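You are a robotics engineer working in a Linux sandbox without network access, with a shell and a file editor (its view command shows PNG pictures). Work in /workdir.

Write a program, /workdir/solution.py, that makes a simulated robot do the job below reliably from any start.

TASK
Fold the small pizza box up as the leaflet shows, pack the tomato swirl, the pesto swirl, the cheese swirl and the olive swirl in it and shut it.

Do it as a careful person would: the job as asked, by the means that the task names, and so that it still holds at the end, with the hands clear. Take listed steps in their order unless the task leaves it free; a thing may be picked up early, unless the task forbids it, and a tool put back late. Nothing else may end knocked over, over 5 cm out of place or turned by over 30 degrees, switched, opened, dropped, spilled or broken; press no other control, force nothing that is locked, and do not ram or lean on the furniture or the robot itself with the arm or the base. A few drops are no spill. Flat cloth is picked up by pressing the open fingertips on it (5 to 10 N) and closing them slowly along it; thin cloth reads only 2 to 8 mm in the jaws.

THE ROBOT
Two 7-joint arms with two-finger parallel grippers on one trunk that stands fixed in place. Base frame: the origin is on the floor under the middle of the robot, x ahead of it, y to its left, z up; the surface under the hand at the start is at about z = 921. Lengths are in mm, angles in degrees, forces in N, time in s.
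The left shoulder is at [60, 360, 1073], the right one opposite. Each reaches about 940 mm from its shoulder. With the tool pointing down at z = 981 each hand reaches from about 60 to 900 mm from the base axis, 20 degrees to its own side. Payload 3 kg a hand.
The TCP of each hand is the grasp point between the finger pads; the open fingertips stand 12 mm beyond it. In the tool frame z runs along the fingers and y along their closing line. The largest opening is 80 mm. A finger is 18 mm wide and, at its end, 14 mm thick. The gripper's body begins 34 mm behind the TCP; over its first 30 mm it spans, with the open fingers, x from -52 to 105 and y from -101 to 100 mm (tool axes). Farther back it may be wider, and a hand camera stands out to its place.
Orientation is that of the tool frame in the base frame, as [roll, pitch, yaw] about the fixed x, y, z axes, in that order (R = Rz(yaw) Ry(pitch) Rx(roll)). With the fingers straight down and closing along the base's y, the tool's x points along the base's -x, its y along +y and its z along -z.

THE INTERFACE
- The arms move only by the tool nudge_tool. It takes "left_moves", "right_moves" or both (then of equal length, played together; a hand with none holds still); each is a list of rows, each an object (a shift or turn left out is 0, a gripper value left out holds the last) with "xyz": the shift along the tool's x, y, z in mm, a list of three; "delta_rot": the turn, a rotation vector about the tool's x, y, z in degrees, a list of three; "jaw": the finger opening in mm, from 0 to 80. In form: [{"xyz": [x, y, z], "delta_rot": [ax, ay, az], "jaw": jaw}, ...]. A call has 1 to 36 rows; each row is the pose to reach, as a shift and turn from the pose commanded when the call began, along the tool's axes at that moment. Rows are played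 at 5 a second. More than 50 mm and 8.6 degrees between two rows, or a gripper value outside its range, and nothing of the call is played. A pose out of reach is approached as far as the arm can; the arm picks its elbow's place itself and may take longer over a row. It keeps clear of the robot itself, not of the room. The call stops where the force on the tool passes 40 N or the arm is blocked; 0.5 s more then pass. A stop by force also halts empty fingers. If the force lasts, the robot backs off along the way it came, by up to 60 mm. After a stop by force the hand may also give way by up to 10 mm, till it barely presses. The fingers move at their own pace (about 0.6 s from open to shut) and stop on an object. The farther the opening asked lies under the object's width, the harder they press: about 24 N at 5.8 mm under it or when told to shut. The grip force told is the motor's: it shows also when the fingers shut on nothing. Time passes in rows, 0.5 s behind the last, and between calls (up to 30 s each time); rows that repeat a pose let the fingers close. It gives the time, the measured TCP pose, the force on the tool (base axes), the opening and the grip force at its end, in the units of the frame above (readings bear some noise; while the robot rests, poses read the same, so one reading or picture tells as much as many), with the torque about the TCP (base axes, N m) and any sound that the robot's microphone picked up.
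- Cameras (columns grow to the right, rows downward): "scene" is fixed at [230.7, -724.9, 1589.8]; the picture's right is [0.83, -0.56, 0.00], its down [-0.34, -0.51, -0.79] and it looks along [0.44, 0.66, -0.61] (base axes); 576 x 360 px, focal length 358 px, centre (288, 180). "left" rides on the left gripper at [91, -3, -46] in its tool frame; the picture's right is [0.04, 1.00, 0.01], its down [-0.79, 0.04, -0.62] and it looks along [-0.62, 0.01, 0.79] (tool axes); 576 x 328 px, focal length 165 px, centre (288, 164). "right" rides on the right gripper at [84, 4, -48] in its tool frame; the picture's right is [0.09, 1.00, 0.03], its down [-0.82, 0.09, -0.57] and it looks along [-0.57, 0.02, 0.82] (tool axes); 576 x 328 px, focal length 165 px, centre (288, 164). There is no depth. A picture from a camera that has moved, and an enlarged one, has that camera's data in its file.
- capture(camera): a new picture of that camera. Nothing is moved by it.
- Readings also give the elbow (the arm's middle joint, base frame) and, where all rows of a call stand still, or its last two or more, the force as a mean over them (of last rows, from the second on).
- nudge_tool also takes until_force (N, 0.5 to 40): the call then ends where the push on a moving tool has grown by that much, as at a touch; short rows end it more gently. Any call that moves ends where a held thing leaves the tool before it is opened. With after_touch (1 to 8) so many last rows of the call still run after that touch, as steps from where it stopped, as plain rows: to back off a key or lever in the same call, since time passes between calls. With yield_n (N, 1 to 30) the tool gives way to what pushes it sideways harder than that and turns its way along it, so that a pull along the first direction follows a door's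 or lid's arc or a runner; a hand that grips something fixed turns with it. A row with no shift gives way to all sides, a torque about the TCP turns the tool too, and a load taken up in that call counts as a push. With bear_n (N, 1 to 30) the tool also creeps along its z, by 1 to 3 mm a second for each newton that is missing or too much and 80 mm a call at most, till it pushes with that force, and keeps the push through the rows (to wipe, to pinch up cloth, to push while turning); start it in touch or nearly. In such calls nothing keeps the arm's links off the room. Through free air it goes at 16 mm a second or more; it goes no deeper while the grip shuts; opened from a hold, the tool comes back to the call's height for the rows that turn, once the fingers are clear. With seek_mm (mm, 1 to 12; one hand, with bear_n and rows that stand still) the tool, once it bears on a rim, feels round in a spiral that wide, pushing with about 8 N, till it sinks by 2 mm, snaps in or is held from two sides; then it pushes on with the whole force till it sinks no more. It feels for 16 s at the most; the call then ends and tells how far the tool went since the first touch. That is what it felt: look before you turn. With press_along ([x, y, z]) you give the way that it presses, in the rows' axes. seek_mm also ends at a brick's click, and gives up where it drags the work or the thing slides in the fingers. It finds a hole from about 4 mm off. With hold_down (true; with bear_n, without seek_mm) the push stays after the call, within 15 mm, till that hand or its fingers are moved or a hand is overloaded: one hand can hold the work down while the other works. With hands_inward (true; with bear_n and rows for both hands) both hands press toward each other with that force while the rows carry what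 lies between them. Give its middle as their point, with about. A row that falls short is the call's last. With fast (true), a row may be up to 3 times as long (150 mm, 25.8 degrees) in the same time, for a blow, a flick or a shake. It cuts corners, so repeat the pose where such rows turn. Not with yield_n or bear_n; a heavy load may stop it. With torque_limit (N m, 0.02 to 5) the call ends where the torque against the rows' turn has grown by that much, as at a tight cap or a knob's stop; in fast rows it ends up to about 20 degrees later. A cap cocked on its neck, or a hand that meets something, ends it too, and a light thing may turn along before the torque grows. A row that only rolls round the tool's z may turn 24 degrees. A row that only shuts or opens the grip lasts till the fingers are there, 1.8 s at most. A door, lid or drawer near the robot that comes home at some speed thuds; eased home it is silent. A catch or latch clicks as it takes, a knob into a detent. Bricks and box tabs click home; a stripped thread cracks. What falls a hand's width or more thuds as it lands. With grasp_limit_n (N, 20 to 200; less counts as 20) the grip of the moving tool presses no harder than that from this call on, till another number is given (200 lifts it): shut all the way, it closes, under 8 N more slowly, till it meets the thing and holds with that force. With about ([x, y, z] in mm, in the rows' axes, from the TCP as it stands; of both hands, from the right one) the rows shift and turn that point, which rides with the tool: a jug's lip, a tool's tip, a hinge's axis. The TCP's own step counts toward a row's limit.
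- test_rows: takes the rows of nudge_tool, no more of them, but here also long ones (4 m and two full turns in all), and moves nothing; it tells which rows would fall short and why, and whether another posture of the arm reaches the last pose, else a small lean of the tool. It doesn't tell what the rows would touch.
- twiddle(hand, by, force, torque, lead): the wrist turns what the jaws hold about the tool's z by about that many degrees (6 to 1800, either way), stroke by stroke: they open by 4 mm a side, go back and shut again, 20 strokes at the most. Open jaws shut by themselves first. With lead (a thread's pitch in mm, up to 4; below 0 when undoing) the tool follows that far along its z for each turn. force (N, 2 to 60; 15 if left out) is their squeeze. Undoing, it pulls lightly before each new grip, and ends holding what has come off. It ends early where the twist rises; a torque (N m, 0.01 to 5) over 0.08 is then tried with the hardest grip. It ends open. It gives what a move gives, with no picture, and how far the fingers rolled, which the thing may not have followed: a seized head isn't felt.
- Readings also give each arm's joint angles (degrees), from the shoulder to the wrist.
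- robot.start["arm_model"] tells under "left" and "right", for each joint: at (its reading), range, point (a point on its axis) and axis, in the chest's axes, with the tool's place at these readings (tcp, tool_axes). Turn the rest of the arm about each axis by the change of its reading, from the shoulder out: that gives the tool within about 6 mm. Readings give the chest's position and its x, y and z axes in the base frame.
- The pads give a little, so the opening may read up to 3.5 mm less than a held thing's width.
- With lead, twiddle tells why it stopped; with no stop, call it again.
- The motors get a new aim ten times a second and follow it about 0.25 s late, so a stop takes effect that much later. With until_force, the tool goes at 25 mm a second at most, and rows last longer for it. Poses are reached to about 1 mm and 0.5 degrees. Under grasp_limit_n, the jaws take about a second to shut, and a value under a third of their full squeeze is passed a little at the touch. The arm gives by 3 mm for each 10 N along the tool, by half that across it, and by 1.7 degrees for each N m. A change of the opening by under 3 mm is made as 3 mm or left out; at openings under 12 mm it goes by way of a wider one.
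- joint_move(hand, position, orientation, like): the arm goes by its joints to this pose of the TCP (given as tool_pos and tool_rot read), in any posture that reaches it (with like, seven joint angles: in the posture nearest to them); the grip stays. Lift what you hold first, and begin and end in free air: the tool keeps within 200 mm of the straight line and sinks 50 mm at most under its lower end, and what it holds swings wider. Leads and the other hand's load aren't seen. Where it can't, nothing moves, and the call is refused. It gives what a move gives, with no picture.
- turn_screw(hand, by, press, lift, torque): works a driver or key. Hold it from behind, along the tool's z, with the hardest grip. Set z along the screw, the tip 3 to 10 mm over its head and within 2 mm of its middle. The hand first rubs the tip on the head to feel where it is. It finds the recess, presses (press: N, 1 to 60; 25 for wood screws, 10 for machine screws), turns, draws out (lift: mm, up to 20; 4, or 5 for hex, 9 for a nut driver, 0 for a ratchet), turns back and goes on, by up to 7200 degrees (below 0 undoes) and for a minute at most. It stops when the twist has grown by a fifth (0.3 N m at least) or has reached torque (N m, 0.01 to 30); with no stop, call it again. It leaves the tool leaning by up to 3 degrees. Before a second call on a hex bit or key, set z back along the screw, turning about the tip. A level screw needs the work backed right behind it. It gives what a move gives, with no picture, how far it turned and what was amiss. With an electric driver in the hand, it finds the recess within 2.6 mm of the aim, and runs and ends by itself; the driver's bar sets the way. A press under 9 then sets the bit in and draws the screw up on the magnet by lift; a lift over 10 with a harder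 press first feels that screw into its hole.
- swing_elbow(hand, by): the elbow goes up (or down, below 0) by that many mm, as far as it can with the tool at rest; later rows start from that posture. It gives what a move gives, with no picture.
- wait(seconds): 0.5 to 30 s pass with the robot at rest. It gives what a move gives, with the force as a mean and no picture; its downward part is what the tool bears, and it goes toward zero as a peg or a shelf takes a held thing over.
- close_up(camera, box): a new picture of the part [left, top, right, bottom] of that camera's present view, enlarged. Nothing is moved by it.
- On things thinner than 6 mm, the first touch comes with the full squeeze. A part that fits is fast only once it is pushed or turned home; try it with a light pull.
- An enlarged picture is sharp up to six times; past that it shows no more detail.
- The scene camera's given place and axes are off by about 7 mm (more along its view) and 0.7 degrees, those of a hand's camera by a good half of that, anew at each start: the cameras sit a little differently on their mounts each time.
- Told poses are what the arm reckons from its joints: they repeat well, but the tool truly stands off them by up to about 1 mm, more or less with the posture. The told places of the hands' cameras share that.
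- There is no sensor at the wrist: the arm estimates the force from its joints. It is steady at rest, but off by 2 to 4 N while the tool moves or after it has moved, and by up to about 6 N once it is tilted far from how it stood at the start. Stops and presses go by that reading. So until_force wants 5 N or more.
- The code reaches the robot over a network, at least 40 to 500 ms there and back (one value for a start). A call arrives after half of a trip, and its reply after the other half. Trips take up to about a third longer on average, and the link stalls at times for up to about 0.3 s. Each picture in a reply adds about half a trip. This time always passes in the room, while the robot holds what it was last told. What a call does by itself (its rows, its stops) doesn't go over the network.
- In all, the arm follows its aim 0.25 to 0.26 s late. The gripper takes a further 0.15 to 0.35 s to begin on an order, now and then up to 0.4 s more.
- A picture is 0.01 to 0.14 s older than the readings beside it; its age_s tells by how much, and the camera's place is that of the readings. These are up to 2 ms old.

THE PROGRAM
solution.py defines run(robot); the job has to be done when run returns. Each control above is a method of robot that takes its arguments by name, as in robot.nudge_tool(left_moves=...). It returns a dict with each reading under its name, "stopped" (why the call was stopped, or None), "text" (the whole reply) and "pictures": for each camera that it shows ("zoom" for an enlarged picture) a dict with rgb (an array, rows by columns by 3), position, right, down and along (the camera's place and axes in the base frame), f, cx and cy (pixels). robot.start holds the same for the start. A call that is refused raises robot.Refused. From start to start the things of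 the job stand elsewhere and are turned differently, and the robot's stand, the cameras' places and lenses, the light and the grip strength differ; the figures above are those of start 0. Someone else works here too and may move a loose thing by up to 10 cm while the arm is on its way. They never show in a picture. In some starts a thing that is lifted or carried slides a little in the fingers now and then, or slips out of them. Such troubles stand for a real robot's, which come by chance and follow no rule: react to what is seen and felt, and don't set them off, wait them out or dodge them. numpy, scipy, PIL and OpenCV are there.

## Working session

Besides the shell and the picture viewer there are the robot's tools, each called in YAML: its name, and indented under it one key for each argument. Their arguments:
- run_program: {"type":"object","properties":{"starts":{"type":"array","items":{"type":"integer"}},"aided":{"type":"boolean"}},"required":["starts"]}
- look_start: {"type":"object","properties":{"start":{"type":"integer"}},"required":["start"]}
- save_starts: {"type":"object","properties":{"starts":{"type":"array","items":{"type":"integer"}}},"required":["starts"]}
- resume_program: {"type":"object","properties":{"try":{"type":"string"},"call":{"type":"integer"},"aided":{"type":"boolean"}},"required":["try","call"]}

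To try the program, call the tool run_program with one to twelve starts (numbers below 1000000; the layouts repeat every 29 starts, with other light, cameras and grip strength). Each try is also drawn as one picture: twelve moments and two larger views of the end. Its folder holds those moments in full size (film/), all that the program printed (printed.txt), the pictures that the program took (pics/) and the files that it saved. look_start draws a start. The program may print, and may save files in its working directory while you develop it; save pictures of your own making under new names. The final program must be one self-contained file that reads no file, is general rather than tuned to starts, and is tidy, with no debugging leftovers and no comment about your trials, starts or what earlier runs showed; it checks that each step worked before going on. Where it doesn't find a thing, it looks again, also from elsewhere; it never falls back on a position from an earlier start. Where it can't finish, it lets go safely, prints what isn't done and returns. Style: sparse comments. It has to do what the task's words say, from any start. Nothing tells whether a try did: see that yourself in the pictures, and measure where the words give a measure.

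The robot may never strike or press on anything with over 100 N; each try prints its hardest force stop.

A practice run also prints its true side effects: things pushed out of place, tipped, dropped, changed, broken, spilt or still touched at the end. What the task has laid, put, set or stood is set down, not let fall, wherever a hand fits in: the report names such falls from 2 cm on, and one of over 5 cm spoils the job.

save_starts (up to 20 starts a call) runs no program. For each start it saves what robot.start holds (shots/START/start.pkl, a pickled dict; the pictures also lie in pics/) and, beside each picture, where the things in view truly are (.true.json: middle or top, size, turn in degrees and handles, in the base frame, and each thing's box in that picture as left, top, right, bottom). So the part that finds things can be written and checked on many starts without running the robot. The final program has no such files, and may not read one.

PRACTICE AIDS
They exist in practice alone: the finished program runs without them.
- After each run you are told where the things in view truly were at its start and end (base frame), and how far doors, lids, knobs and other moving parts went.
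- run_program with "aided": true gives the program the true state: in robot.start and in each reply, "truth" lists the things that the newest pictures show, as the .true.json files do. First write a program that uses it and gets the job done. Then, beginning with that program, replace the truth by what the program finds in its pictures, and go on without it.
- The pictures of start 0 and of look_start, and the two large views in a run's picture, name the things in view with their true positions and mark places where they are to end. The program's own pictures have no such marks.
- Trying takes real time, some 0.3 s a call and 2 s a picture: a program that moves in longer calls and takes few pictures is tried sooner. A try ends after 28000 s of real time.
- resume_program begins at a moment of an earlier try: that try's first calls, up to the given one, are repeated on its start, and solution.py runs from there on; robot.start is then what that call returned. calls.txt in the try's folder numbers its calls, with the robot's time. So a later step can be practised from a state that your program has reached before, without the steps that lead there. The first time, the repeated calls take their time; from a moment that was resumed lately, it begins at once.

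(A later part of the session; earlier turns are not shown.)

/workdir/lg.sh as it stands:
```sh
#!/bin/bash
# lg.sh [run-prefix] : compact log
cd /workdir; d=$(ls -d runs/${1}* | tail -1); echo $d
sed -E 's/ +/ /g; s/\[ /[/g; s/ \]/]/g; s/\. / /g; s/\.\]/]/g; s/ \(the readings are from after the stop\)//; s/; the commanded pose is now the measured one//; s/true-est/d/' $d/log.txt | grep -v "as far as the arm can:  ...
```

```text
truly, parts that move: small pizza box back wall turns from 90 (shut) to 0 (open) degrees: -0 at the start, -0.2 to 90.7 on the way, 87.8 at the end; small pizza box lid turns from 90 (shut) to 0 (open) degrees: 0 at the start, -2.9 to 92 on the way, 92 at the end; small pizza box left back ear turns from 90 (shut) to 0 (open) degrees: 0 at the start, -5.9 to 165.7 on the way, 91.7 at the end; small pizza box left lid wing turns from 90 (shut) to 0 (open) degrees: 0 at the start, 0 to 162.2 on the way, 95.2 at the end; small pizza box right back ear turns from 90 (shut) to 0 (open) degrees: 0 at the start, -6.4 to 167.7 on the way, 91.7 at the end; small pizza box right lid wing turns from 90 (shut) to 0 (open) degrees: 0 at the start, 0 to 163.9 on the way, 96.2 at the end; small pizza box left side turns from 90 (shut) to 0 (open) degrees: 0 at the start, 0 to 137.4 on the way, 89.2 at the end; small pizza box right side turns from 90 (shut) to 0 (open) degrees: 0 at the start, 0 to 137.7 on the way, 89.2 at the end
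lay_out 0 0; fold_sides 64 139; fold_ears 131 292; fold_front 178 439; fold_lid 213 525; pack 318 774; shut 415 936; The box is folded, packed and shut.

start 3034: the program ran to its end; ended at 1084 s after 488 calls; force stops 0; side effects: none; picture: runs/099_start3034/film.png
truly, at the start (base frame, mm): small pizza box middle [477.0, -269.0, 927.0], turned 83.0 degrees; tomato swirl middle [717.0, 299.0, 949.0], turned 61.0 degrees; small pizza box inside top [475.0, -269.0, 929.0], turned 83.0 degrees; pesto swirl middle [674.0, 195.0, 949.0], turned 66.0 degrees; cheese swirl middle [614.0, 245.0, 949.0], turned -60.0 degrees; olive swirl middle [648.0, 352.0, 949.0], turned 108.0 degrees; small pizza box right side middle [490.0, -157.0, 927.0], turned to -0.0 degrees (shut 90.0, open 0.0); small pizza box right back ear middle [374.0, -144.0, 927.0], turned to 0.0 degrees (shut 90.0, open 0.0); small pizza box right front ear middle [606.0, -171.0, 927.0], turned to -0.0 degrees (shut 90.0, open 0.0); small serving board middle [670.0, 275.0, 932.0], turned -126.0 degrees; small pizza box back wall middle [361.0, -255.0, 927.0], turned to -0.0 degrees (shut 90.0, open 0.0); small pizza box front wall middle [594.0, -282.0, 927.0], turned to -0.0 degrees (shut 90.0, open 0.0); small pizza box right lid wing middle [257.0, -141.0, 927.0], turned to 0.0 degrees (shut 90.0, open 0.0); small pizza box wall top middle [622.0, -285.0, 927.0], turned to -0.0 degrees (shut 90.0, open 0.0); small pizza box inner wall middle [651.0, -289.0, 927.0], turned to 0.0 degrees (shut 90.0, open 0.0); small pizza box lid middle [249.0, -243.0, 927.0], turned to -0.0 degrees (shut 90.0, open 0.0)
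truly, at the end (base frame, mm): small pizza box lid middle [549.0, -167.0, 979.0], turned to 91.8 degrees (shut 90.0, open 0.0); small pizza box left lid wing middle [485.0, -216.0, 959.0], turned to 95.2 degrees (shut 90.0, open 0.0); small pizza box right lid wing middle [616.0, -124.0, 959.0], turned to 94.9 degrees (shut 90.0, open 0.0); small pizza box left side middle [481.0, -223.0, 953.0], turned to 89.2 degrees (shut 90.0, open 0.0); small pizza box right side middle [624.0, -123.0, 953.0], turned to 89.2 degrees (shut 90.0, open 0.0); small pizza box wall top middle [603.0, -245.0, 978.0], turned to 90.4 degrees (shut 90.0, open 0.0); small pizza box back wall middle [499.0, -97.0, 953.0], turned to 87.6 degrees (shut 90.0, open 0.0); small pizza box inner wall middle [601.0, -242.0, 953.0], turned to 88.8 degrees (shut 90.0, open 0.0); small pizza box front wall middle [605.0, -248.0, 953.0], turned to 89.4 degrees (shut 90.0, open 0.0); pop-up socket tower middle [599.0, -527.0, 990.0], slid to 160.0 (shut 0.0, open -6.0)
truly, parts that move: small pizza box right side turns from 90 (shut) to 0 (open) degrees: -0 at the start, -0 to 137.3 on the way, 89.2 at the end; small pizza box right back ear turns from 90 (shut) to 0 (open) degrees: 0 at the start, -5.6 to 166.1 on the way, 90.9 at the end; small pizza box right front ear turns from 90 (shut) to 0 (open) degrees: -0 at the start, -5.7 to 149.1 on the way, 89.6 at the end; small pizza box back wall turns from 90 (shut) to 0 (open) degrees: -0 at the start, -0 to 90.7 on the way, 87.6 at the end; small pizza box front wall turns from 90 (shut) to 0 (open) degrees: -0 at the start, -0 to 90.5 on the way, 89.4 at the end; small pizza box right lid wing turns from 90 (shut) to 0 (open) degrees: 0 at the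 start, -0.1 to 161.7 on the way, 94.9 at the end; small pizza box wall top turns from 90 (shut) to 0 (open) degrees: -0 at the start, -0.1 to 97.9 on the way, 90.4 at the end; small pizza box inner wall turns from 90 (shut) to 0 (open) degrees: 0 at the start, 0 to 109.4 on the way, 88.8 at the end
lay_out 0 0; fold_sides 74 164; fold_ears 141 315; fold_front 189 461; fold_lid 224 545; pack 330 792; A move failed: the swirl has left the fingers
shut 439 971; The box is folded, packed and shut.

start 3021: the program ran to its end; ended at 1035 s after 497 calls; force stops 1, the hardest at 40 N; side effects: none; picture: runs/099_start3021/film.png
truly, at the start (base frame, mm): small pizza box middle [695.0, 43.0, 934.0], turned 124.0 degrees; tomato swirl middle [772.0, 358.0, 956.0], turned 167.0 degrees; small pizza box inside top [694.0, 42.0, 936.0], turned 124.0 degrees; pesto swirl middle [715.0, 293.0, 956.0], turned 85.0 degrees; cheese swirl middle [658.0, 353.0, 956.0], turned -57.0 degrees; olive swirl middle [709.0, 459.0, 956.0], turned 5.0 degrees; small pizza box right lid wing middle [445.0, -3.0, 934.0], turned to 0.0 degrees (shut 90.0, open 0.0); small pizza box lid middle [505.0, -85.0, 934.0], turned to 0.0 degrees (shut 90.0, open 0.0); small pizza box right back ear middle [536.0, 70.0, 934.0], turned to 0.0 degrees (shut 90.0, open 0.0); small pizza box back wall middle [598.0, -23.0, 934.0], turned to -0.0 degrees (shut 90.0, open 0.0); small pizza box lid flap middle [416.0, -145.0, 934.0], turned to 0.0 degrees (shut 90.0, open 0.0); small pizza box left lid wing middle [559.0, -172.0, 934.0], turned to 0.0 degrees (shut 90.0, open 0.0); small pizza box right side middle [632.0, 136.0, 934.0], turned to 0.0 degrees (shut 90.0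, open 0.0); small pizza box left back ear middle [661.0, -115.0, 934.0], turned to 0.0 degrees (shut 90.0, open 0.0); small pizza box left side middle [758.0, -50.0, 934.0], turned to 0.0 degrees (shut 90.0, open 0.0); small pizza box right front ear middle [730.0, 201.0, 934.0], turned to -0.0 degrees (shut 90.0, open 0.0)
truly, at the end (base frame, mm): small pizza box lid middle [594.0, -108.0, 986.0], turned to 91.5 degrees (shut 90.0, open 0.0); small pizza box right lid wing middle [638.0, -40.0, 966.0], turned to 94.6 degrees (shut 90.0, open 0.0); small pizza box left lid wing middle [556.0, -179.0, 966.0], turned to 94.1 degrees (shut 90.0, open 0.0); small pizza box right side middle [644.0, -36.0, 960.0], turned to 89.2 degrees (shut 90.0, open 0.0); small pizza box left side middle [556.0, -186.0, 960.0], turned to 89.2 degrees (shut 90.0, open 0.0); small pizza box wall top middle [676.0, -156.0, 985.0], turned to 90.2 degrees (shut 90.0, open 0.0); small pizza box lid flap middle [669.0, -152.0, 966.0], turned to 88.1 degrees (shut 90.0, open 0.0); small pizza box back wall middle [520.0, -64.0, 960.0], turned to 87.7 degrees (shut 90.0, open 0.0); small pizza box inner wall middle [673.0, -154.0, 960.0], turned to 89.0 degrees (shut 90.0, open 0.0); small pizza box front wall middle [679.0, -158.0, 960.0], turned to 89.4 degrees (shut 90.0, open 0.0); pop-up socket tower middle [799.0, -423.0, 997.0], slid to 160.0 (shut 0.0, open -6.0)
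truly, parts that move: small pizza box right lid wing turns from 90 (shut) to 0 (open) degrees: 0 at the start, 0 to 161.5 on the way, 94.6 at the end; small pizza box lid turns from 90 (shut) to 0 (open) degrees: 0 at the start, -2.7 to 91.5 on the way, 91.5 at the end; small pizza box right back ear turns from 90 (shut) to 0 (open) degrees: 0 at the start, -5.6 to 166.4 on the way, 91.8 at the end; small pizza box back wall turns from 90 (shut) to 0 (open) degrees: -0 at the start, -0.2 to 90.7 on the way, 87.7 at the end; small pizza box lid flap turns from 90 (shut) to 0 (open) degrees: 0 at the start, 0 to 119.3 on the way, 88.1 at the end; small pizza box left lid wing turns from 90 (shut) to 0 (open) degrees: 0 at the start, 0 to 160.7 on the way, 94.1 at the end; small pizza box right side turns from 90 (shut) to 0 (open) degrees: 0 at the start, 0 to 137.3 on the way, 89.2 at the end; small pizza box left back ear turns from 90 (shut) to 0 (open) degrees: 0 at the start, -6.8 to 166 on the way, 91.7 at the end
lay_out 0 0; fold_sides 75 157; A move failed: a hand was stopped
fold_ears 152 316; fold_front 200 452; fold_lid 235 532; pack 340 763; A move failed: the swirl has left the fingers
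shut 450 930; The box is folded, packed and shut.

start 3040: the program ran to its end; ended at 1163 s after 483 calls; force stops 0; side effects: none; picture: runs/099_start3040/film.png
truly, at the start (base frame, mm): small pizza box middle [736.0, 59.0, 931.0], turned -178.0 degrees; tomato swirl middle [641.0, 337.0, 954.0], turned 67.0 degrees; small pizza box inside top [736.0, 58.0, 932.0], turned -178.0 degrees; pesto swirl middle [545.0, 338.0, 954.0], turned -78.0 degrees; cheese swirl middle [567.0, 420.0, 954.0], turned -82.0 degrees; olive swirl middle [640.0, 415.0, 954.0], turned -79.0 degrees; small serving board middle [598.0, 394.0, 935.0], turned 94.0 degrees; small pizza box right back ear middle [628.0, -61.0, 931.0], turned to 0.0 degrees (shut 90.0, open 0.0); small pizza box right side middle [624.0, 55.0, 931.0], turned to 0.0 degrees (shut 90.0, open 0.0); small pizza box right lid wing middle [642.0, -177.0, 931.0], turned to 0.0 degrees (shut 90.0, open 0.0); small pizza box back wall middle [740.0, -58.0, 931.0], turned to -0.0 degrees (shut 90.0, open 0.0); small pizza box right front ear middle [620.0, 173.0, 931.0], turned to -0.0 degrees (shut 90.0, open 0.0); small pizza box lid middle [744.0, -170.0, 931.0], turned to 0.0 degrees (shut 90.0, open 0.0); small pizza box front wall middle [732.0, 177.0, 931.0], turned to -0.0 degrees (shut 90.0, open 0.0); small pizza box wall top middle [731.0, 205.0, 931.0], turned to -0.0 degrees (shut 90.0, open 0.0); small pizza box left back ear middle [852.0, -53.0, 931.0], turned to 0.0 degrees (shut 90.0, open 0.0)
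truly, at the end (base frame, mm): small pizza box lid middle [587.0, -117.0, 983.0], turned to 91.4 degrees (shut 90.0, open 0.0); small pizza box right lid wing middle [631.0, -50.0, 963.0], turned to 96.2 degrees (shut 90.0, open 0.0); small pizza box left lid wing middle [548.0, -188.0, 963.0], turned to 94.1 degrees (shut 90.0, open 0.0); small pizza box right side middle [637.0, -46.0, 957.0], turned to 89.1 degrees (shut 90.0, open 0.0); small pizza box left side middle [548.0, -195.0, 957.0], turned to 89.1 degrees (shut 90.0, open 0.0); small pizza box wall top middle [668.0, -166.0, 982.0], turned to 85.2 degrees (shut 90.0, open 0.0); small pizza box back wall middle [513.0, -73.0, 957.0], turned to 87.8 degrees (shut 90.0, open 0.0); small pizza box inner wall middle [665.0, -164.0, 957.0], turned to 94.0 degrees (shut 90.0, open 0.0); small pizza box front wall middle [671.0, -167.0, 957.0], turned to 89.5 degrees (shut 90.0, open 0.0); pop-up socket tower middle [759.0, -419.0, 993.0], slid to 160.0 (shut 0.0, open -6.0)
truly, parts that move: small pizza box right back ear turns from 90 (shut) to 0 (open) degrees: 0 at the start, -6.5 to 166.6 on the way, 90.2 at the end; small pizza box right side turns from 90 (shut) to 0 (open) degrees: 0 at the start, 0 to 137.7 on the way, 89.1 at the end; small pizza box right lid wing turns from 90 (shut) to 0 (open) degrees: 0 at the start, 0 to 163.6 on the way, 96.2 at the end; small pizza box back wall turns from 90 (shut) to 0 (open) degrees: -0 at the start, -0 to 90.6 on the way, 87.8 at the end; small pizza box right front ear turns from 90 (shut) to 0 (open) degrees: -0 at the start, -6.5 to 144.9 on the way, 89.6 at the end; small pizza box lid turns from 90 (shut) to 0 (open) degrees: 0 at the start, -2.6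 to 91.4 on the way, 91.4 at the end; small pizza box front wall turns from 90 (shut) to 0 (open) degrees: -0 at the start, -0 to 90.5 on the way, 89.5 at the end; small pizza box wall top turns from 90 (shut) to 0 (open) degrees: -0 at the start, -0.1 to 85.3 on the way, 85.2 at the end
lay_out 0 0; fold_sides 85 201; fold_ears 152 362; fold_front 200 513; fold_lid 240 618; pack 347 885; shut 436 1044; The box is folded, packed and shut.

start 3023: the program ran to its end; ended at 1105 s after 462 calls; force stops 0; side effects: none; picture: runs/099_start3023/film.png
truly, at the start (base frame, mm): small pizza box middle [677.0, -73.0, 928.0], turned 73.0 degrees; tomato swirl middle [681.0, 392.0, 949.0], turned -135.0 degrees; small pizza box inside top [675.0, -72.0, 929.0], turned 73.0 degrees; pesto swirl middle [599.0, 409.0, 949.0], turned 52.0 degrees; cheese swirl middle [607.0, 316.0, 949.0], turned -156.0 degrees; olive swirl middle [675.0, 306.0, 949.0], turned 124.0 degrees; small serving board middle [654.0, 341.0, 932.0], turned 2.0 degrees; small pizza box back wall middle [565.0, -38.0, 928.0], turned to -0.0 degrees (shut 90.0, open 0.0); small pizza box left back ear middle [532.0, -145.0, 928.0], turned to 0.0 degrees (shut 90.0, open 0.0); small pizza box lid middle [458.0, -5.0, 928.0], turned to 0.0 degrees (shut 90.0, open 0.0); small pizza box right back ear middle [598.0, 69.0, 928.0], turned to 0.0 degrees (shut 90.0, open 0.0); small pizza box left lid wing middle [424.0, -101.0, 928.0], turned to 0.0 degrees (shut 90.0, open 0.0); small pizza box left side middle [643.0, -180.0, 928.0], turned to 0.0 degrees (shut 90.0, open 0.0); small pizza box right lid wing middle [485.0, 94.0, 928.0], turned to 0.0 degrees (shut 90.0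, open 0.0); small pizza box right side middle [710.0, 35.0, 928.0], turned to 0.0 degrees (shut 90.0, open 0.0); small pizza box lid flap middle [355.0, 27.0, 928.0], turned to 0.0 degrees (shut 90.0, open 0.0)
truly, at the end (base frame, mm): small pizza box lid middle [605.0, -128.0, 980.0], turned to 91.7 degrees (shut 90.0, open 0.0); small pizza box right lid wing middle [659.0, -70.0, 960.0], turned to 95.5 degrees (shut 90.0, open 0.0); small pizza box left lid wing middle [555.0, -191.0, 960.0], turned to 94.8 degrees (shut 90.0, open 0.0); small pizza box right side middle [666.0, -67.0, 954.0], turned to 89.2 degrees (shut 90.0, open 0.0); small pizza box left side middle [553.0, -199.0, 954.0], turned to 89.2 degrees (shut 90.0, open 0.0); small pizza box back wall middle [540.0, -72.0, 954.0], turned to 87.6 degrees (shut 90.0, open 0.0); small pizza box wall top middle [677.0, -190.0, 979.0], turned to 90.2 degrees (shut 90.0, open 0.0); small pizza box lid flap middle [671.0, -185.0, 960.0], turned to 87.9 degrees (shut 90.0, open 0.0); small pizza box inner wall middle [674.0, -188.0, 954.0], turned to 89.0 degrees (shut 90.0, open 0.0); small pizza box front wall middle [680.0, -192.0, 954.0], turned to 89.4 degrees (shut 90.0, open 0.0); pop-up socket tower middle [746.0, -464.0, 991.0], slid to 160.0 (shut 0.0, open -6.0)
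truly, parts that move: small pizza box back wall turns from 90 (shut) to 0 (open) degrees: -0 at the start, -0 to 90.6 on the way, 87.6 at the end; small pizza box left back ear turns from 90 (shut) to 0 (open) degrees: 0 at the start, -7.5 to 168.1 on the way, 90.9 at the end; small pizza box lid turns from 90 (shut) to 0 (open) degrees: 0 at the start, -2.9 to 91.7 on the way, 91.7 at the end; small pizza box right back ear turns from 90 (shut) to 0 (open) degrees: 0 at the start, -3.9 to 166.7 on the way, 90.8 at the end; small pizza box left lid wing turns from 90 (shut) to 0 (open) degrees: 0 at the start, 0 to 161.3 on the way, 94.8 at the end; small pizza box left side turns from 90 (shut) to 0 (open) degrees: 0 at the start, 0 to 138.2 on the way, 89.2 at the end; small pizza box right lid wing turns from 90 (shut) to 0 (open) degrees: 0 at the start, 0 to 163.3 on the way, 95.5 at the end; small pizza box right side turns from 90 (shut) to 0 (open) degrees: 0 at the start, 0 to 136.5 on the way, 89.2 at the end
lay_out 0 0; fold_sides 64 148; fold_ears 131 308; fold_front 175 456; fold_lid 210 546; pack 315 809; shut 414 984; The box is folded, packed and shut.

start 3030: the program ran to its end; ended at 1159 s after 517 calls; force stops 0; side effects: none; picture: runs/099_start3030/film.png
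truly, at the start (base frame, mm): small pizza box middle [651.0, -30.0, 936.0], turned 159.0 degrees; tomato swirl middle [641.0, 437.0, 959.0], turned 72.0 degrees; small pizza box inside top [651.0, -31.0, 938.0], turned 159.0 degrees; pesto swirl middle [694.0, 383.0, 959.0], turned -78.0 degrees; cheese swirl middle [580.0, 328.0, 959.0], turned -24.0 degrees; olive swirl middle [560.0, 429.0, 959.0], turned 116.0 degrees; small pizza box right side middle [547.0, 11.0, 936.0], turned to 0.0 degrees (shut 90.0, open 0.0); small pizza box back wall middle [609.0, -139.0, 936.0], turned to -0.0 degrees (shut 90.0, open 0.0); small pizza box right back ear middle [504.0, -98.0, 936.0], turned to 0.0 degrees (shut 90.0, open 0.0); small pizza box front wall middle [694.0, 80.0, 936.0], turned to -0.0 degrees (shut 90.0, open 0.0); small pizza box right front ear middle [590.0, 121.0, 936.0], turned to -0.0 degrees (shut 90.0, open 0.0); small pizza box left side middle [756.0, -70.0, 936.0], turned to 0.0 degrees (shut 90.0, open 0.0); small pizza box left back ear middle [713.0, -179.0, 936.0], turned to 0.0 degrees (shut 90.0, open 0.0); small pizza box wall top middle [704.0, 107.0, 936.0], turned to -0.0 degrees (shut 90.0, open 0.0); small pizza box lid middle [568.0, -243.0, 936.0], turned to 0.0 degrees (shut 90.0, open 0.0); small pizza box right lid wing middle [472.0, -209.0, 936.0], turned to 0.0 degrees (shut 90.0, open 0.0)
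truly, at the end (base frame, mm): small pizza box lid middle [587.0, -137.0, 988.0], turned to 91.8 degrees (shut 90.0, open 0.0); small pizza box right lid wing middle [636.0, -74.0, 968.0], turned to 95.7 degrees (shut 90.0, open 0.0); small pizza box left lid wing middle [544.0, -205.0, 968.0], turned to 95.5 degrees (shut 90.0, open 0.0); small pizza box right side middle [642.0, -70.0, 962.0], turned to 89.2 degrees (shut 90.0, open 0.0); small pizza box left side middle [543.0, -213.0, 962.0], turned to 89.2 degrees (shut 90.0, open 0.0); small pizza box wall top middle [665.0, -192.0, 988.0], turned to 90.1 degrees (shut 90.0, open 0.0); small pizza box back wall middle [517.0, -88.0, 962.0], turned to 87.8 degrees (shut 90.0, open 0.0); small pizza box inner wall middle [662.0, -190.0, 962.0], turned to 89.1 degrees (shut 90.0, open 0.0); small pizza box front wall middle [668.0, -194.0, 962.0], turned to 89.4 degrees (shut 90.0, open 0.0); pop-up socket tower middle [738.0, -466.0, 999.0], slid to 160.0 (shut 0.0, open -6.0)
truly, parts that move: small pizza box right side turns from 90 (shut) to 0 (open) degrees: 0 at the start, 0 to 137.2 on the way, 89.2 at the end; small pizza box back wall turns from 90 (shut) to 0 (open) degrees: -0 at the start, -0 to 90.7 on the way, 87.8 at the end; small pizza box right back ear turns from 90 (shut) to 0 (open) degrees: 0 at the start, -5.5 to 172 on the way, 92.4 at the end; small pizza box front wall turns from 90 (shut) to 0 (open) degrees: -0 at the start, -0 to 90.5 on the way, 89.4 at the end; small pizza box right front ear turns from 90 (shut) to 0 (open) degrees: -0 at the start, -5.5 to 146.1 on the way, 89.6 at the end; small pizza box left side turns from 90 (shut) to 0 (open) degrees: 0 at the start, 0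 to 138.7 on the way, 89.2 at the end; small pizza box left back ear turns from 90 (shut) to 0 (open) degrees: 0 at the start, -8.6 to 170 on the way, 92.4 at the end; small pizza box wall top turns from 90 (shut) to 0 (open) degrees: -0 at the start, -0.1 to 98 on the way, 90.1 at the end
lay_out 0 0; fold_sides 75 164; fold_ears 173 385; fold_front 220 528; fold_lid 254 609; pack 377 895; shut 469 1049; The box is folded, packed and shut.

start 3028: the program ran to its end; ended at 1134 s after 469 calls; force stops 0; side effects: none; picture: runs/099_start3028/film.png
truly, at the start (base frame, mm): small pizza box middle [530.0, -40.0, 927.0], turned -133.0 degrees; tomato swirl middle [616.0, 384.0, 949.0], turned 42.0 degrees; small pizza box inside top [531.0, -41.0, 929.0], turned -133.0 degrees; pesto swirl middle [525.0, 292.0, 949.0], turned -134.0 degrees; cheese swirl middle [593.0, 267.0, 949.0], turned -136.0 degrees; olive swirl middle [532.0, 393.0, 949.0], turned -38.0 degrees; small serving board middle [580.0, 320.0, 931.0], turned 180.0 degrees; small pizza box back wall middle [615.0, -121.0, 927.0], turned to -0.0 degrees (shut 90.0, open 0.0); small pizza box left front ear middle [522.0, 122.0, 927.0], turned to -0.0 degrees (shut 90.0, open 0.0); small pizza box left side middle [607.0, 41.0, 927.0], turned to 0.0 degrees (shut 90.0, open 0.0); small pizza box left back ear middle [692.0, -39.0, 927.0], turned to 0.0 degrees (shut 90.0, open 0.0); small pizza box right side middle [453.0, -122.0, 927.0], turned to 0.0 degrees (shut 90.0, open 0.0); small pizza box right back ear middle [537.0, -202.0, 927.0], turned to 0.0 degrees (shut 90.0, open 0.0); small pizza box inner wall middle [403.0, 80.0, 927.0], turned to -0.0 degrees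 (shut 90.0, open 0.0); small pizza box front wall middle [445.0, 40.0, 927.0], turned to -0.0 degrees (shut 90.0, open 0.0); small pizza box lid middle [696.0, -198.0, 927.0], turned to 0.0 degrees (shut 90.0, open 0.0)
truly, at the end (base frame, mm): small pizza box lid middle [607.0, -97.0, 979.0], turned to 91.6 degrees (shut 90.0, open 0.0); small pizza box left lid wing middle [550.0, -154.0, 959.0], turned to 94.6 degrees (shut 90.0, open 0.0); small pizza box right lid wing middle [669.0, -46.0, 959.0], turned to 95.1 degrees (shut 90.0, open 0.0); small pizza box left side middle [547.0, -160.0, 953.0], turned to 89.2 degrees (shut 90.0, open 0.0); small pizza box right side middle [676.0, -44.0, 953.0], turned to 89.2 degrees (shut 90.0, open 0.0); small pizza box wall top middle [671.0, -168.0, 978.0], turned to 90.3 degrees (shut 90.0, open 0.0); small pizza box back wall middle [549.0, -33.0, 953.0], turned to 87.7 degrees (shut 90.0, open 0.0); small pizza box inner wall middle [668.0, -165.0, 953.0], turned to 88.9 degrees (shut 90.0, open 0.0); small pizza box front wall middle [673.0, -170.0, 953.0], turned to 89.4 degrees (shut 90.0, open 0.0); pop-up socket tower middle [697.0, -417.0, 990.0], slid to 160.0 (shut 0.0, open -6.0); small serving board middle [580.0, 320.0, 931.0], turned 180.0 degrees
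truly, parts that move: small pizza box back wall turns from 90 (shut) to 0 (open) degrees: -0 at the start, -0 to 90.7 on the way, 87.7 at the end; small pizza box left front ear turns from 90 (shut) to 0 (open) degrees: -0 at the start, -5.8 to 142.2 on the way, 89.6 at the end; small pizza box left side turns from 90 (shut) to 0 (open) degrees: 0 at the start, 0 to 137.4 on the way, 89.2 at the end; small pizza box left back ear turns from 90 (shut) to 0 (open) degrees: 0 at the start, -5.8 to 165.4 on the way, 91.6 at the end; small pizza box right side turns from 90 (shut) to 0 (open) degrees: 0 at the start, 0 to 136.2 on the way, 89.2 at the end; small pizza box right back ear turns from 90 (shut) to 0 (open) degrees: 0 at the start, -3.5 to 166.3 on the way, 91.7 at the end; small pizza box inner wall turns from 90 (shut) to 0 (open) degrees: -0 at the start, -0 to 109.1 on the way, 88.9 at the end; small pizza box front wall turns from 90 (shut) to 0 (open) degrees: -0 at the start, -0 to 90.5 on the way, 89.4 at the end
lay_out 0 0; fold_sides 83 199; fold_ears 150 361; fold_front 194 504; fold_lid 229 593; pack 335 859; shut 422 1013; The box is folded, packed and shut.
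```

```bash
cd /workdir && ./lg.sh 099_start3036 230 | grep -n "" | sed -n '1,400p' | grep -E "====|>>|!|PRINT|failed|stroke|survey|calib" | cut -c1-230 | head -90
```

```text
2:0 0 ==== lay_out
3:4 ! None heard: thud
4:10 11 survey 0.8 [244 0 921] [616.4 38.6 944] 73.0 [673.1 -632.7]
5:14 ! stopped in row 20 (right hand): the force on the tool changed by as much as was asked; the commanded pose now lies on the row's line, as far along as the tool got
8:18 35 stroke [460 -250 0] -45.7 [-116 112 116 -112] [460 -250 -45.7] 7.0
9:18 35 >> slide
12:26 57 stroke [460 -250 0] -45.7 [-215 103 174 50] [460 -250 -45.7] 2.0
13:26 57 >> slide
17:38 ! stopped in row 5 (left hand): the force on the tool changed by as much as was asked; the commanded pose now lies on the row's line, as far along as the tool got
18:42 ! stopped in row 4 (right hand): the force on the tool changed by as much as was asked; the commanded pose now lies on the row's line, as far along as the tool got
21:44 100 >> calibrate
25:64 142 calibrated [465.4 -258.5 -45.3 -2.6 1.9 2.1 0.1 0.1 -0.7 3.2 1.5 -4.4 -0.2 0.2 -0.4] [87.8 90 74.5 81.4 87 77.6 93.6 82.9]
28:68 150 ==== fold_sides
29:68 150 >> tilt right 0 86 51 0
33:83 184 >> tilt left 0 86 51 4 left side
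38:99 222 >> tilt right 0 86 51 18 right side
42:114 260 >> fold_over left 42 24 142 left side
45:125 286 >> fold_over right 42 18 142 right side
48:136 310 ==== fold_ears
49:136 310 >> carry left
53:147 335 >> push_ear left 1 0 148 left front ear
55:152 ! stopped in row 28 (left hand): the held thing left the tool
59:161 376 >> push_ear right 1 0 141 right front ear
64:174 414 >> push_ear left -1 0 165 left back ear
67:185 448 >> push_ear right -1 0 164 right back ear
69:190 ! None right hand out of reach, approached as far as the arm can: row 21 (row 21: the arm would meet the other arm; short by 4.0 mm and 1.0 degrees)
70: PRINT A move failed: the right hand fell short of its pose
71:191 465 failed | l [54.7 87.6 32.8] F [-3 2 1] j3.1 | r [-95 -77.7 29.1] F [-0 2 0] j54.1 | d [2.9 -0.2 -0.1] 0.4 back 2 ls 89 lfe 86 lbe 97 rs 83 rfe 83 rbe 91
74:196 476 >> push_ear right -1 41 164 right back ear
76:201 ! None right hand out of reach, approached as far as the arm can: row 16 (row 16: the arm would meet the other arm; short by 4.0 mm and 0.0 degrees)
77: PRINT A move failed: the right hand fell short of its pose
78:202 493 failed | l [55.4 86.8 33.8] F [-1 1 1] j3.1 | r [-88.2 -77.7 30.4] F [0 0 -0] j47.3 | d [2.4 -1 -0.1] 0.4 back 3 ls 89 lfe 86 lbe 97 rs 76 rbe 101
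80:206 502 >> push_ear right -1 53 164 right back ear
84:218 538 ==== fold_front
85:218 538 >> lift_front right front
89:233 573 >> roll_front right front
92:243 ! None heard: click, click
95:252 624 ==== fold_lid
96:252 624 >> carry left
100:263 649 >> tilt right -244 82 42 0
105:279 685 >> tilt left -244 82 42 4 left wing
112:297 729 >> tilt right -244 82 42 16 right wing
117:313 767 >> tilt_tray left flap
120:329 804 >> fold_over left 34 12 122 flap
123:340 834 >> fold_over left 34 24 164 left wing
127:352 861 >> fold_over right 34 11 165 right wing
129:355 ! None right hand out of reach, approached as far as the arm can: row 7 (row 7: joint 2, 4 at its end (1 is at the shoulder); short by 7.0 mm and 0.0 degrees)
130:358 ! None right hand out of reach, approached as far as the arm can: row 24 (row 24: the arm would meet the other arm; short by 3.0 mm and 5.0 degrees)
132:360 ! None right hand out of reach, approached as far as the arm can: row 6 (row 6: joint 2, 4 at its end (1 is at the shoulder); short by 11.0 mm and 0.0 degrees)
133: PRINT A move failed: the right hand fell short of its pose
134:361 883 failed | l [-277.6 36 4.9] F [-3 -1 17] j0.0 | r [-208.4 -76 38.5] F [1 1 1] j0.0 | d [1.9 7.2 -0.1] 1.5 tilt 3 back 3 flap 69 ls 91 lbe 96 lw 93 rs 89 rbe 96 rw 109
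137:366 891 >> fold_over right 34 87 171 right wing
139:372 ! None right hand out of reach, approached as far as the arm can: row 17 (row 17: the arm would meet the other arm; short by 3.0 mm and 5.0 degrees)
141:374 ! None right hand out of reach, approached as far as the arm can: row 4 (row 4: joint 4 at its end (1 is at the shoulder); short by 12.0 mm and 2.0 degrees)
142: PRINT A move failed: the right hand fell short of its pose
143:375 911 failed | l [-279.2 35.1 5.1] F [-8 -1 19] j0.0 | r [-208.9 -62.7 18.8] F [0 2 3] j0.0 | d [0.7 1.3 -0.1] 0.6 tilt 3 back 3 flap 69 ls 91 lbe 96 lw 93 rs 89 rbe 96 rw 144
146:380 918 ==== pack
147:380 918 >> carry left
154:400 ! stopped in row 6 (left hand): the force on the tool passed its limit at 40 N
155: PRINT A move failed: a hand was stopped
160:416 ! stopped in row 1 (left hand): the held thing left the tool
167:436 ! stopped in row 2 (left hand): the held thing left the tool
175:458 ! stopped in row 2 (left hand): the held thing left the tool
183:480 ! stopped in row 2 (left hand): the held thing left the tool
189:493 1109 ==== shut
192:497 1117 >> carry left
196:508 1141 >> lift_lid left back
201:523 1180 >> close_lid back
206:536 ! None left hand out of reach, approached as far as the arm can: row 7 (row 7: joint 1 at its end (1 is at the shoulder); short by 4.0 mm and 0.0 degrees)
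211:547 1234 >> close_lid back
213:552 ! stopped in row 30 (left hand): the force on the tool passed its limit at 55 N
214: PRINT A move failed: a hand was stopped
215:553 1253 failed | r [63.6 -87.9 33.2] F [2 -4 4] j2.7 | d [2.8 -0.7 -0.1] 0.1 front 89 top 90 inner 89 back 60 lid 61 flap 49 lbe 96 lw 93 rs 89 rw 93
218:559 1264 >> close_lid back
219:563 ! stopped in row 30 (left hand): the force on the tool passed its limit at 50 N
220: PRINT A move failed: a hand was stopped
221:564 1282 failed | r [62.9 -87.9 32.8] F [3 -2 1] j2.7 | d [2.3 -0.2 -0.1] -0.1 front 89 top 91 inner 89 back 60 lid 62 flap 49 lbe 100 lw 93 rs 89 rw 93
224:570 1292 >> close_lid back
226:575 ! stopped in row 31 (left hand): the force on the tool passed its limit at 48 N
227: PRINT A move failed: a hand was stopped
228:576 1311 failed | r [64.7 -87.9 33.9] F [2 -2 3] j2.7 | d [3.1 -1.2 -0.1] 0.3 front 89 top 91 inner 89 back 60 lid 62 flap 49 lbe 99 lw 92 rs 89 rw 93
231:582 1321 >> close_lid back
233:587 ! stopped in row 30 (left hand): the force on the tool passed its limit at 46 N
234: PRINT A move failed: a hand was stopped
235:588 1340 failed | r [62.4 -87.6 32.6] F [3 -1 0] j2.7 | d [2.5 -0.3 -0.1] -0.0 front 89 top 91 inner 89 back 60 lid 62 flap 49 lbe 100 lw 92 rs 89 rw 93
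239: PRINT Stopped: the lid is not shut Not done: shutting the lid.
```

View /workdir/runs/099_start3036/film.png

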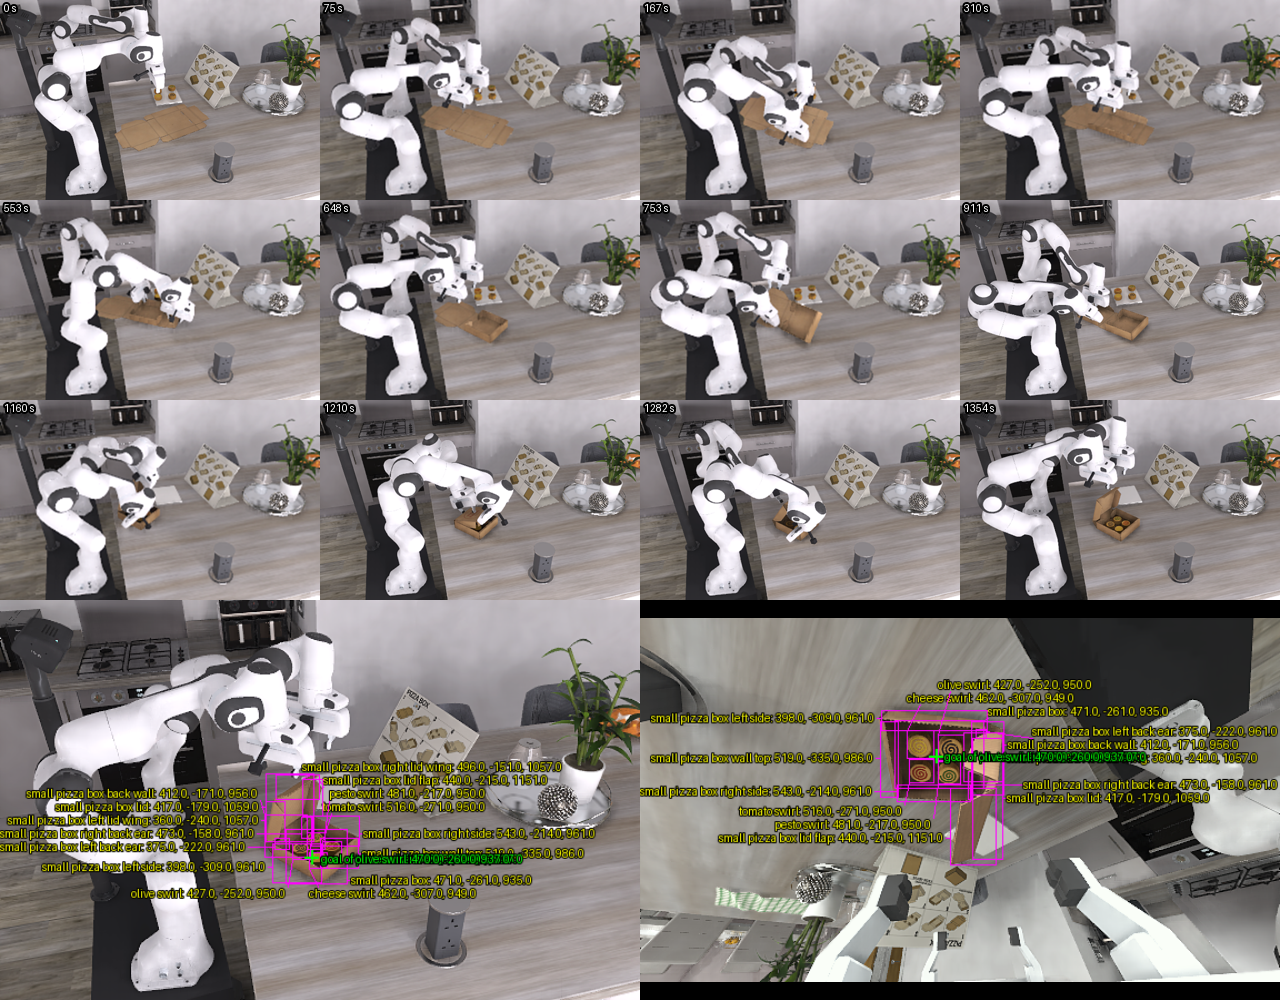

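```bash
cd /workdir && ./lg.sh 099_start3036 300 | sed -n '146,159p;189,218p'
```

```text
380 918 ==== pack
380 918 >> carry left
382 elbow right [5 -32 -34 130 -18 78 -66] [-22 -26 -12 131 -6 75 -77] [-10.0, -349.8, 1391.9]
389 elbow right [2 -59 33 153 32 76 -30] [32 -50 10 155 9 67 -9] [-107.0, -447.8, 1340.1]
391 943 SEEN 0.96 [458 -230 934.1] -56.2 d [0.8 1.5 -0.1] 0.6
393 elbow right [10 -51 -33 141 -25 86 -55] [-17 -43 -15 142 -10 80 -71] [-95.9, -334.0, 1358.9]
396 953 swirls [557.3 10.9 947.8 53.6 26.7 100 100] [649.6 -9.8 948.1 53.2 26.4 100 100] [684 90.3 947.5 53.8 26.7 100 100] [578.9 83.2 948.1 53.8 25.9 100 100]
398 957 hover [557.1 10.8 947.7 53.4 26.5] [100 100 100] | l [-145.2 216.7 90.1] F [-1 -1 -0] j79.9
400 ! stopped in row 6 (left hand): the force on the tool passed its limit at 40 N
 PRINT A move failed: a hand was stopped
405 968 swirls
409 974 swirls [587.4 16.2 947.1 53.7 27.1 100 100] [649.3 -9.9 947.6 53.2 27.2 100 100] [683.8 90.3 947.1 53.7 27.4 100 100] [578.8 83.2 947.4 53.6 27 100 100]
411 976 hover [587.3 15.9 947 53.5 27.3] [100 100 100] | l [-133.3 244.4 89.8] F [-3 -1 -1] j79.9
415 984 grip 50.3 0.6 | l [-133.6 244.8 19] F [-1 1 -0] j50.3
493 1109 ==== shut
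495 elbow right [7 -57 29 154 28 73 -26] [38 -50 6 155 5 66 -5] [-93.0, -468.1, 1339.8]
497 1117 SEEN 0.95 [458.2 -230.1 934.1] -56.2 d [0.6 1.3 -0.1] 0.6
497 1117 >> carry left
499 elbow right [19 -56 -40 139 -32 90 -52] [-24 -40 -12 141 -8 78 -76] [-76.3, -320.0, 1367.0]
506 elbow right [0 -60 31 154 31 76 -32] [21 -52 16 155 15 69 -18] [-137.2, -411.0, 1328.8]
508 1141 SEEN 0.97 [467.8 -250.2 934.1] -54.5 d [0.6 1.2 -0.1] 0.4 flap 64/69
508 1141 >> lift_lid left back
510 elbow left [88 -40 -44 164 -55 27 -54] [69 -33 -22 167 -28 18 -72] [50.2, 472.9, 1378.8]
511 elbow right [43 -28 -47 146 6 70 -126] [24 -22 -29 146 14 71 -134] [32.0, -416.8, 1393.0]
516 1165 lifted | r [-112.4 -85.9 35.6] F [5 1 6] j2.7 | d [-142.5 2 -0.1] -0.4 tilt 3 front 89 top 90 inner 89 back 91 lid 11 flap 28 lw 93 rs 89 rbe 96 rw 94
523 1180 SEEN 0.90 [463.7 -245.5 934.1] -54.8 d [2.6 0.5 -0.1] 0.5 top 97/90 *back 37/37 lbe 100/96
523 1180 >> close_lid back
525 elbow left [80 -50 -35 174 -52 30 -55] [80 -50 -35 174 -52 30 -55] [71.1, 565.9, 1326.0]
529 1198 over | l [-76.4 11 87.6] F [-2 -1 0] j79.9 | r [62.1 -87.2 32.3] F [1 -2 -0] j2.7 | d [3.3 0.1 -0.1] -0.1 front 89 top 90 inner 89 back 91 lid 44 lbe 96 lw 93 rs 89 rbe 96 rw 94
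532 1204 down | l [-59.2 11.3 60.7] F [1 -1 2] j79.9 | d [6.4 0.7 -0.1] -0.5 front 89 top 90 back 91 lid 66 flap 52 ls 89 lbe 96 lw 93 rbe 96 rw 93
535 1210 tucked | l [-59.8 11.3 60.7] F [-3 -2 1] j79.9 | r [77.7 0 84] F [3 0 -1] j39.8 | d [1.6 0.5 -0.1] 0.1 front 89 top 90 inner 89 back 86 lid 73 flap 111 ls 89 lbe 91 lw 93 rbe 91
536 ! None left hand out of reach, approached as far as the arm can: row 7 (row 7: joint 1 at its end (1 is at the shoulder); short by 4.0 mm and 0.0 degrees)
539 1218 press | l [-59.2 11.2 55.1] F [1 -1 0] j79.9 | r [67.8 0.1 71.5] F [2 1 2] j39.8 | d [0.9 0.4 -0.1] -0.1 front 89 top 90 inner 89 back 88 lid 87 flap 49 ls 89 lbe 91 lw 93 rbe 91
542 elbow left [164 -61 -76 104 -76 72 -51] [161 -16 -100 108 -25 42 -74] [182.2, 316.0, 1371.9]
545 1234 SEEN 0.83 [466 -248 934.1] -55.4 d [-2 0.1 -0.1] 0.4 top 97/90 *back 45 *lid 57/52 *flap 52/49 lbe 100/90 rbe 100/90
547 1234 shut? [465.3 -246.1 -55.4 90.6] [80.7 69.7]
547 1234 >> close_lid back
549 elbow left [75 -48 -30 174 -44 28 -62] [75 -48 -30 174 -43 28 -62] [50.1, 552.1, 1337.1]
552 ! stopped in row 30 (left hand): the force on the tool passed its limit at 55 N
 PRINT A move failed: a hand was stopped
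553 1253 failed | r [63.6 -87.9 33.2] F [2 -4 4] j2.7 | d [2.8 -0.7 -0.1] 0.1 front 89 top 90 inner 89 back 60 lid 61 flap 49 lbe 96 lw 93 rs 89 rw 93
557 1264 SEEN 0.96 [467.8 -252.6 934.1] -55.9 d [-1.9 0.3 -0.1] 0.5 top 97/90 *back 50/53 *lid 57/54 *flap 47/49
559 1264 shut? [467.2 -251.2 -55.8 90.4] [73.3 72.3]
559 1264 >> close_lid back
```

```bash
cd /workdir && for r in 3035 3025 3019 3022 3042 3034 3021 3040 3023 3030 3028; do echo "== $r"; ./lg.sh 099_start$r 220 | grep -E "!|PRINT|failed" | grep -v -E "as much as was asked|held thing left|click|The box is" ; done
```

```text
== 3035
4 ! None heard: thud
== 3025
== 3019
== 3022
== 3042
== 3034
 PRINT A move failed: the swirl has left the fingers
== 3021
125 ! stopped in row 14 (right hand): the force on the tool passed its limit at 40 N
 PRINT A move failed: a hand was stopped
126 266 failed | l [-15.5 107.2 38.9] F [0 4 1] j0.0 | r [16.6 -39.2 5.9] F [-3 -2 7] j0.4 | d [-1 -11.5 -0.1] 0.2 tilt 2 back 3 ls 58 rs 19
 PRINT A move failed: the swirl has left the fingers
== 3040
== 3023
== 3030
== 3028
```

```bash
cd /workdir && ./lg.sh 099_start3021 210 | awk '/==== fold_sides/,/==== fold_ears/' | grep -v elbow; echo; for r in 3021 3034; do ./lg.sh 099_start$r 230 | grep -B4 -A5 "swirl has left"; done
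```

```text
75 157 ==== fold_sides
75 157 >> tilt right 0 86 51 0
80 170 bite | l [-0.7 111.2 15.7] F [-1 10 1] j50.8 | r [15.5 -97 5.1] F [-5 -4 18] j0.0
83 177 top | l [-0.4 98.8 75.1] F [-0 11 3] j50.8 | r [15.6 -97.2 5.1] F [-5 -5 18] j0.0 | d [0.6 -4.4 -0.1] 0.4 tilt 18 front 3 ls 5 rs 18
90 188 SEEN 0.85 [489.5 -34.1 933.1] -31.3 d [-0.3 -0.1 -0.1] 0.2
90 188 >> tilt left 0 86 51 4 left side
95 202 bite | l [-13.8 99.9 5.5] F [-3 7 18] j0.0 | r [0.1 -107.5 18.9] F [-2 -6 -0] j50.8
98 210 top | l [-13.7 99.4 5.9] F [-2 4 18] j0.0 | d [1.1 32.3 0.9] 0.5 tilt 49 back 18 ls 48 lw 5 rs 12
105 221 SEEN 0.83 [490.4 -32.4 933.1] -31.1 d [0.4 -0.2 -0.1] 0.2 *ls 19/19 *rs 6/7
105 221 >> tilt right 0 86 51 19 right side
110 235 bite | l [-0.5 102.3 30.1] F [-1 2 2] j49.7 | r [15.4 -96.3 5.1] F [-5 -2 18] j0.0
113 244 top | r [15.4 -96.4 5.3] F [-5 -2 19] j0.0 | d [0.7 -29 0.9] 0.6 tilt 49 front 2 back 4 ls 31 rs 48
120 255 SEEN 0.80 [491.7 -34 933.1] -31.8 d [-0.6 -0.4 -0.1] 0.4 *ls 25/25 *rs 19/19
120 255 >> fold_over left 42 25 142 left side
125 ! stopped in row 14 (right hand): the force on the tool passed its limit at 40 N
 PRINT A move failed: a hand was stopped
126 266 failed | l [-15.5 107.2 38.9] F [0 4 1] j0.0 | r [16.6 -39.2 5.9] F [-3 -2 7] j0.4 | d [-1 -11.5 -0.1] 0.2 tilt 2 back 3 ls 58 rs 19
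130 270 SEEN 0.86 [479.3 -52.7 933.1] -33.7 d [0.5 -0.3 -0.1] 0.3 *ls 35/36
130 270 >> fold_over left 42 35 142 left side
136 288 over 142.0 | l [-14.7 64.3 29.6] F [-2 5 7] j0.0 | r [15.2 -39.6 3.9] F [-3 -3 17] j0.0
141 293 SEEN 0.83 [479.7 -53 933.1] -33.9 d [0.2 -0.1 -0.1] 0.4 *ls 77/80
141 293 >> fold_over right 42 19 142 right side
147 310 over 142.0 | l [-13.2 40.8 4.4] F [-2 2 17] j0.0 | r [14.3 -64 28.5] F [-3 -7 5] j0.0
152 316 SEEN 0.84 [480.6 -53.1 933.1] -33.8 d [0.9 0.2 -0.1] 0.4 ls 75/80 *rs 83/80
152 316 ==== fold_ears

390 837 hover [772.4 358.8 946.8 53.4 25.8] [100 100 100] | l [-120.7 389.2 90.1] F [-1 1 3] j79.9
394 844 grip 50.0 0.5 | l [-121.2 389.3 20.6] F [-2 1 2] j50.0
396 ! stopped in row 15 (left hand): the held thing left the tool
398 850 load [0 0 0] [0] 0.0 50.0 | l [31.6 31.8 77.7] F [-1 2 1] j50.0
 PRINT A move failed: the swirl has left the fingers
401 857 set 1.0 | l [-121.2 389.8 20.9] F [-1 2 2] j50.0 | d [-1.2 -0.2 -0.1] 0.4 top 90 back 3 ls 91 lbe 97 lw 95 rs 89 rfe 90 rbe 96
406 865 swirls [738.1 104.6 934.8 54.3 25 100 84.1] [628.8 -47.1 936.3 53.8 26.2 90.5 75] [684.8 -80.9 936.3 53.8 26.2 70 65]
410 871 swirls [735.4 105.4 934.8 54.7 25.2 100 98.4] [709.6 458.5 945.6 53.8 26.8 100 100]
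412 874 hover [737.8 104.5 934.3 54.9 25.5] [100 84.1 100] | l [-18 154.6 78.2] F [-2 -0 1] j79.9
415 ! stopped in row 2 (left hand): the held thing left the tool
357 835 swirls [717.1 298.7 938.9 55.6 25.4 100 100] [614.5 246.1 939.3 56.1 25 100 100] [649 352.7 939 56 24.9 100 100]
359 837 hover [614.4 246 939.9 56 24] [100 100 100] | l [-206.7 295.4 90.2] F [1 1 0] j80.0
363 845 grip 52.7 0.1 | l [-206.6 295.2 20.2] F [2 2 1] j52.7
366 852 load [3.4 -0.2 2.5] [3.4] 0.0 53.0 | l [-33.1 -32.6 77.8] F [-1 2 -0] j53.0
 PRINT A move failed: the swirl has left the fingers
369 860 set 1.0 | l [-206.6 295.6 20.6] F [-0 3 1] j49.6 | d [-0.1 0.1 -0.4] 0.4 back 3 flap 68 ls 91 lbe 95 lw 95 rs 89
374 869 swirls [572.5 -156 929.6 55.6 25.3 100 89.5]
378 874 swirls [717.2 298.5 939.4 55.4 25.4 100 100] [614.7 243.5 939.8 56 25.1 100 100] [649.1 352.3 939.5 56 24.9 100 100]
380 877 hover [614.6 243.2 939.9 56 24.4] [100 100 100] | l [-205.3 294 90.6] F [-0 1 2] j79.7
383 ! stopped in row 2 (left hand): the held thing left the tool
```

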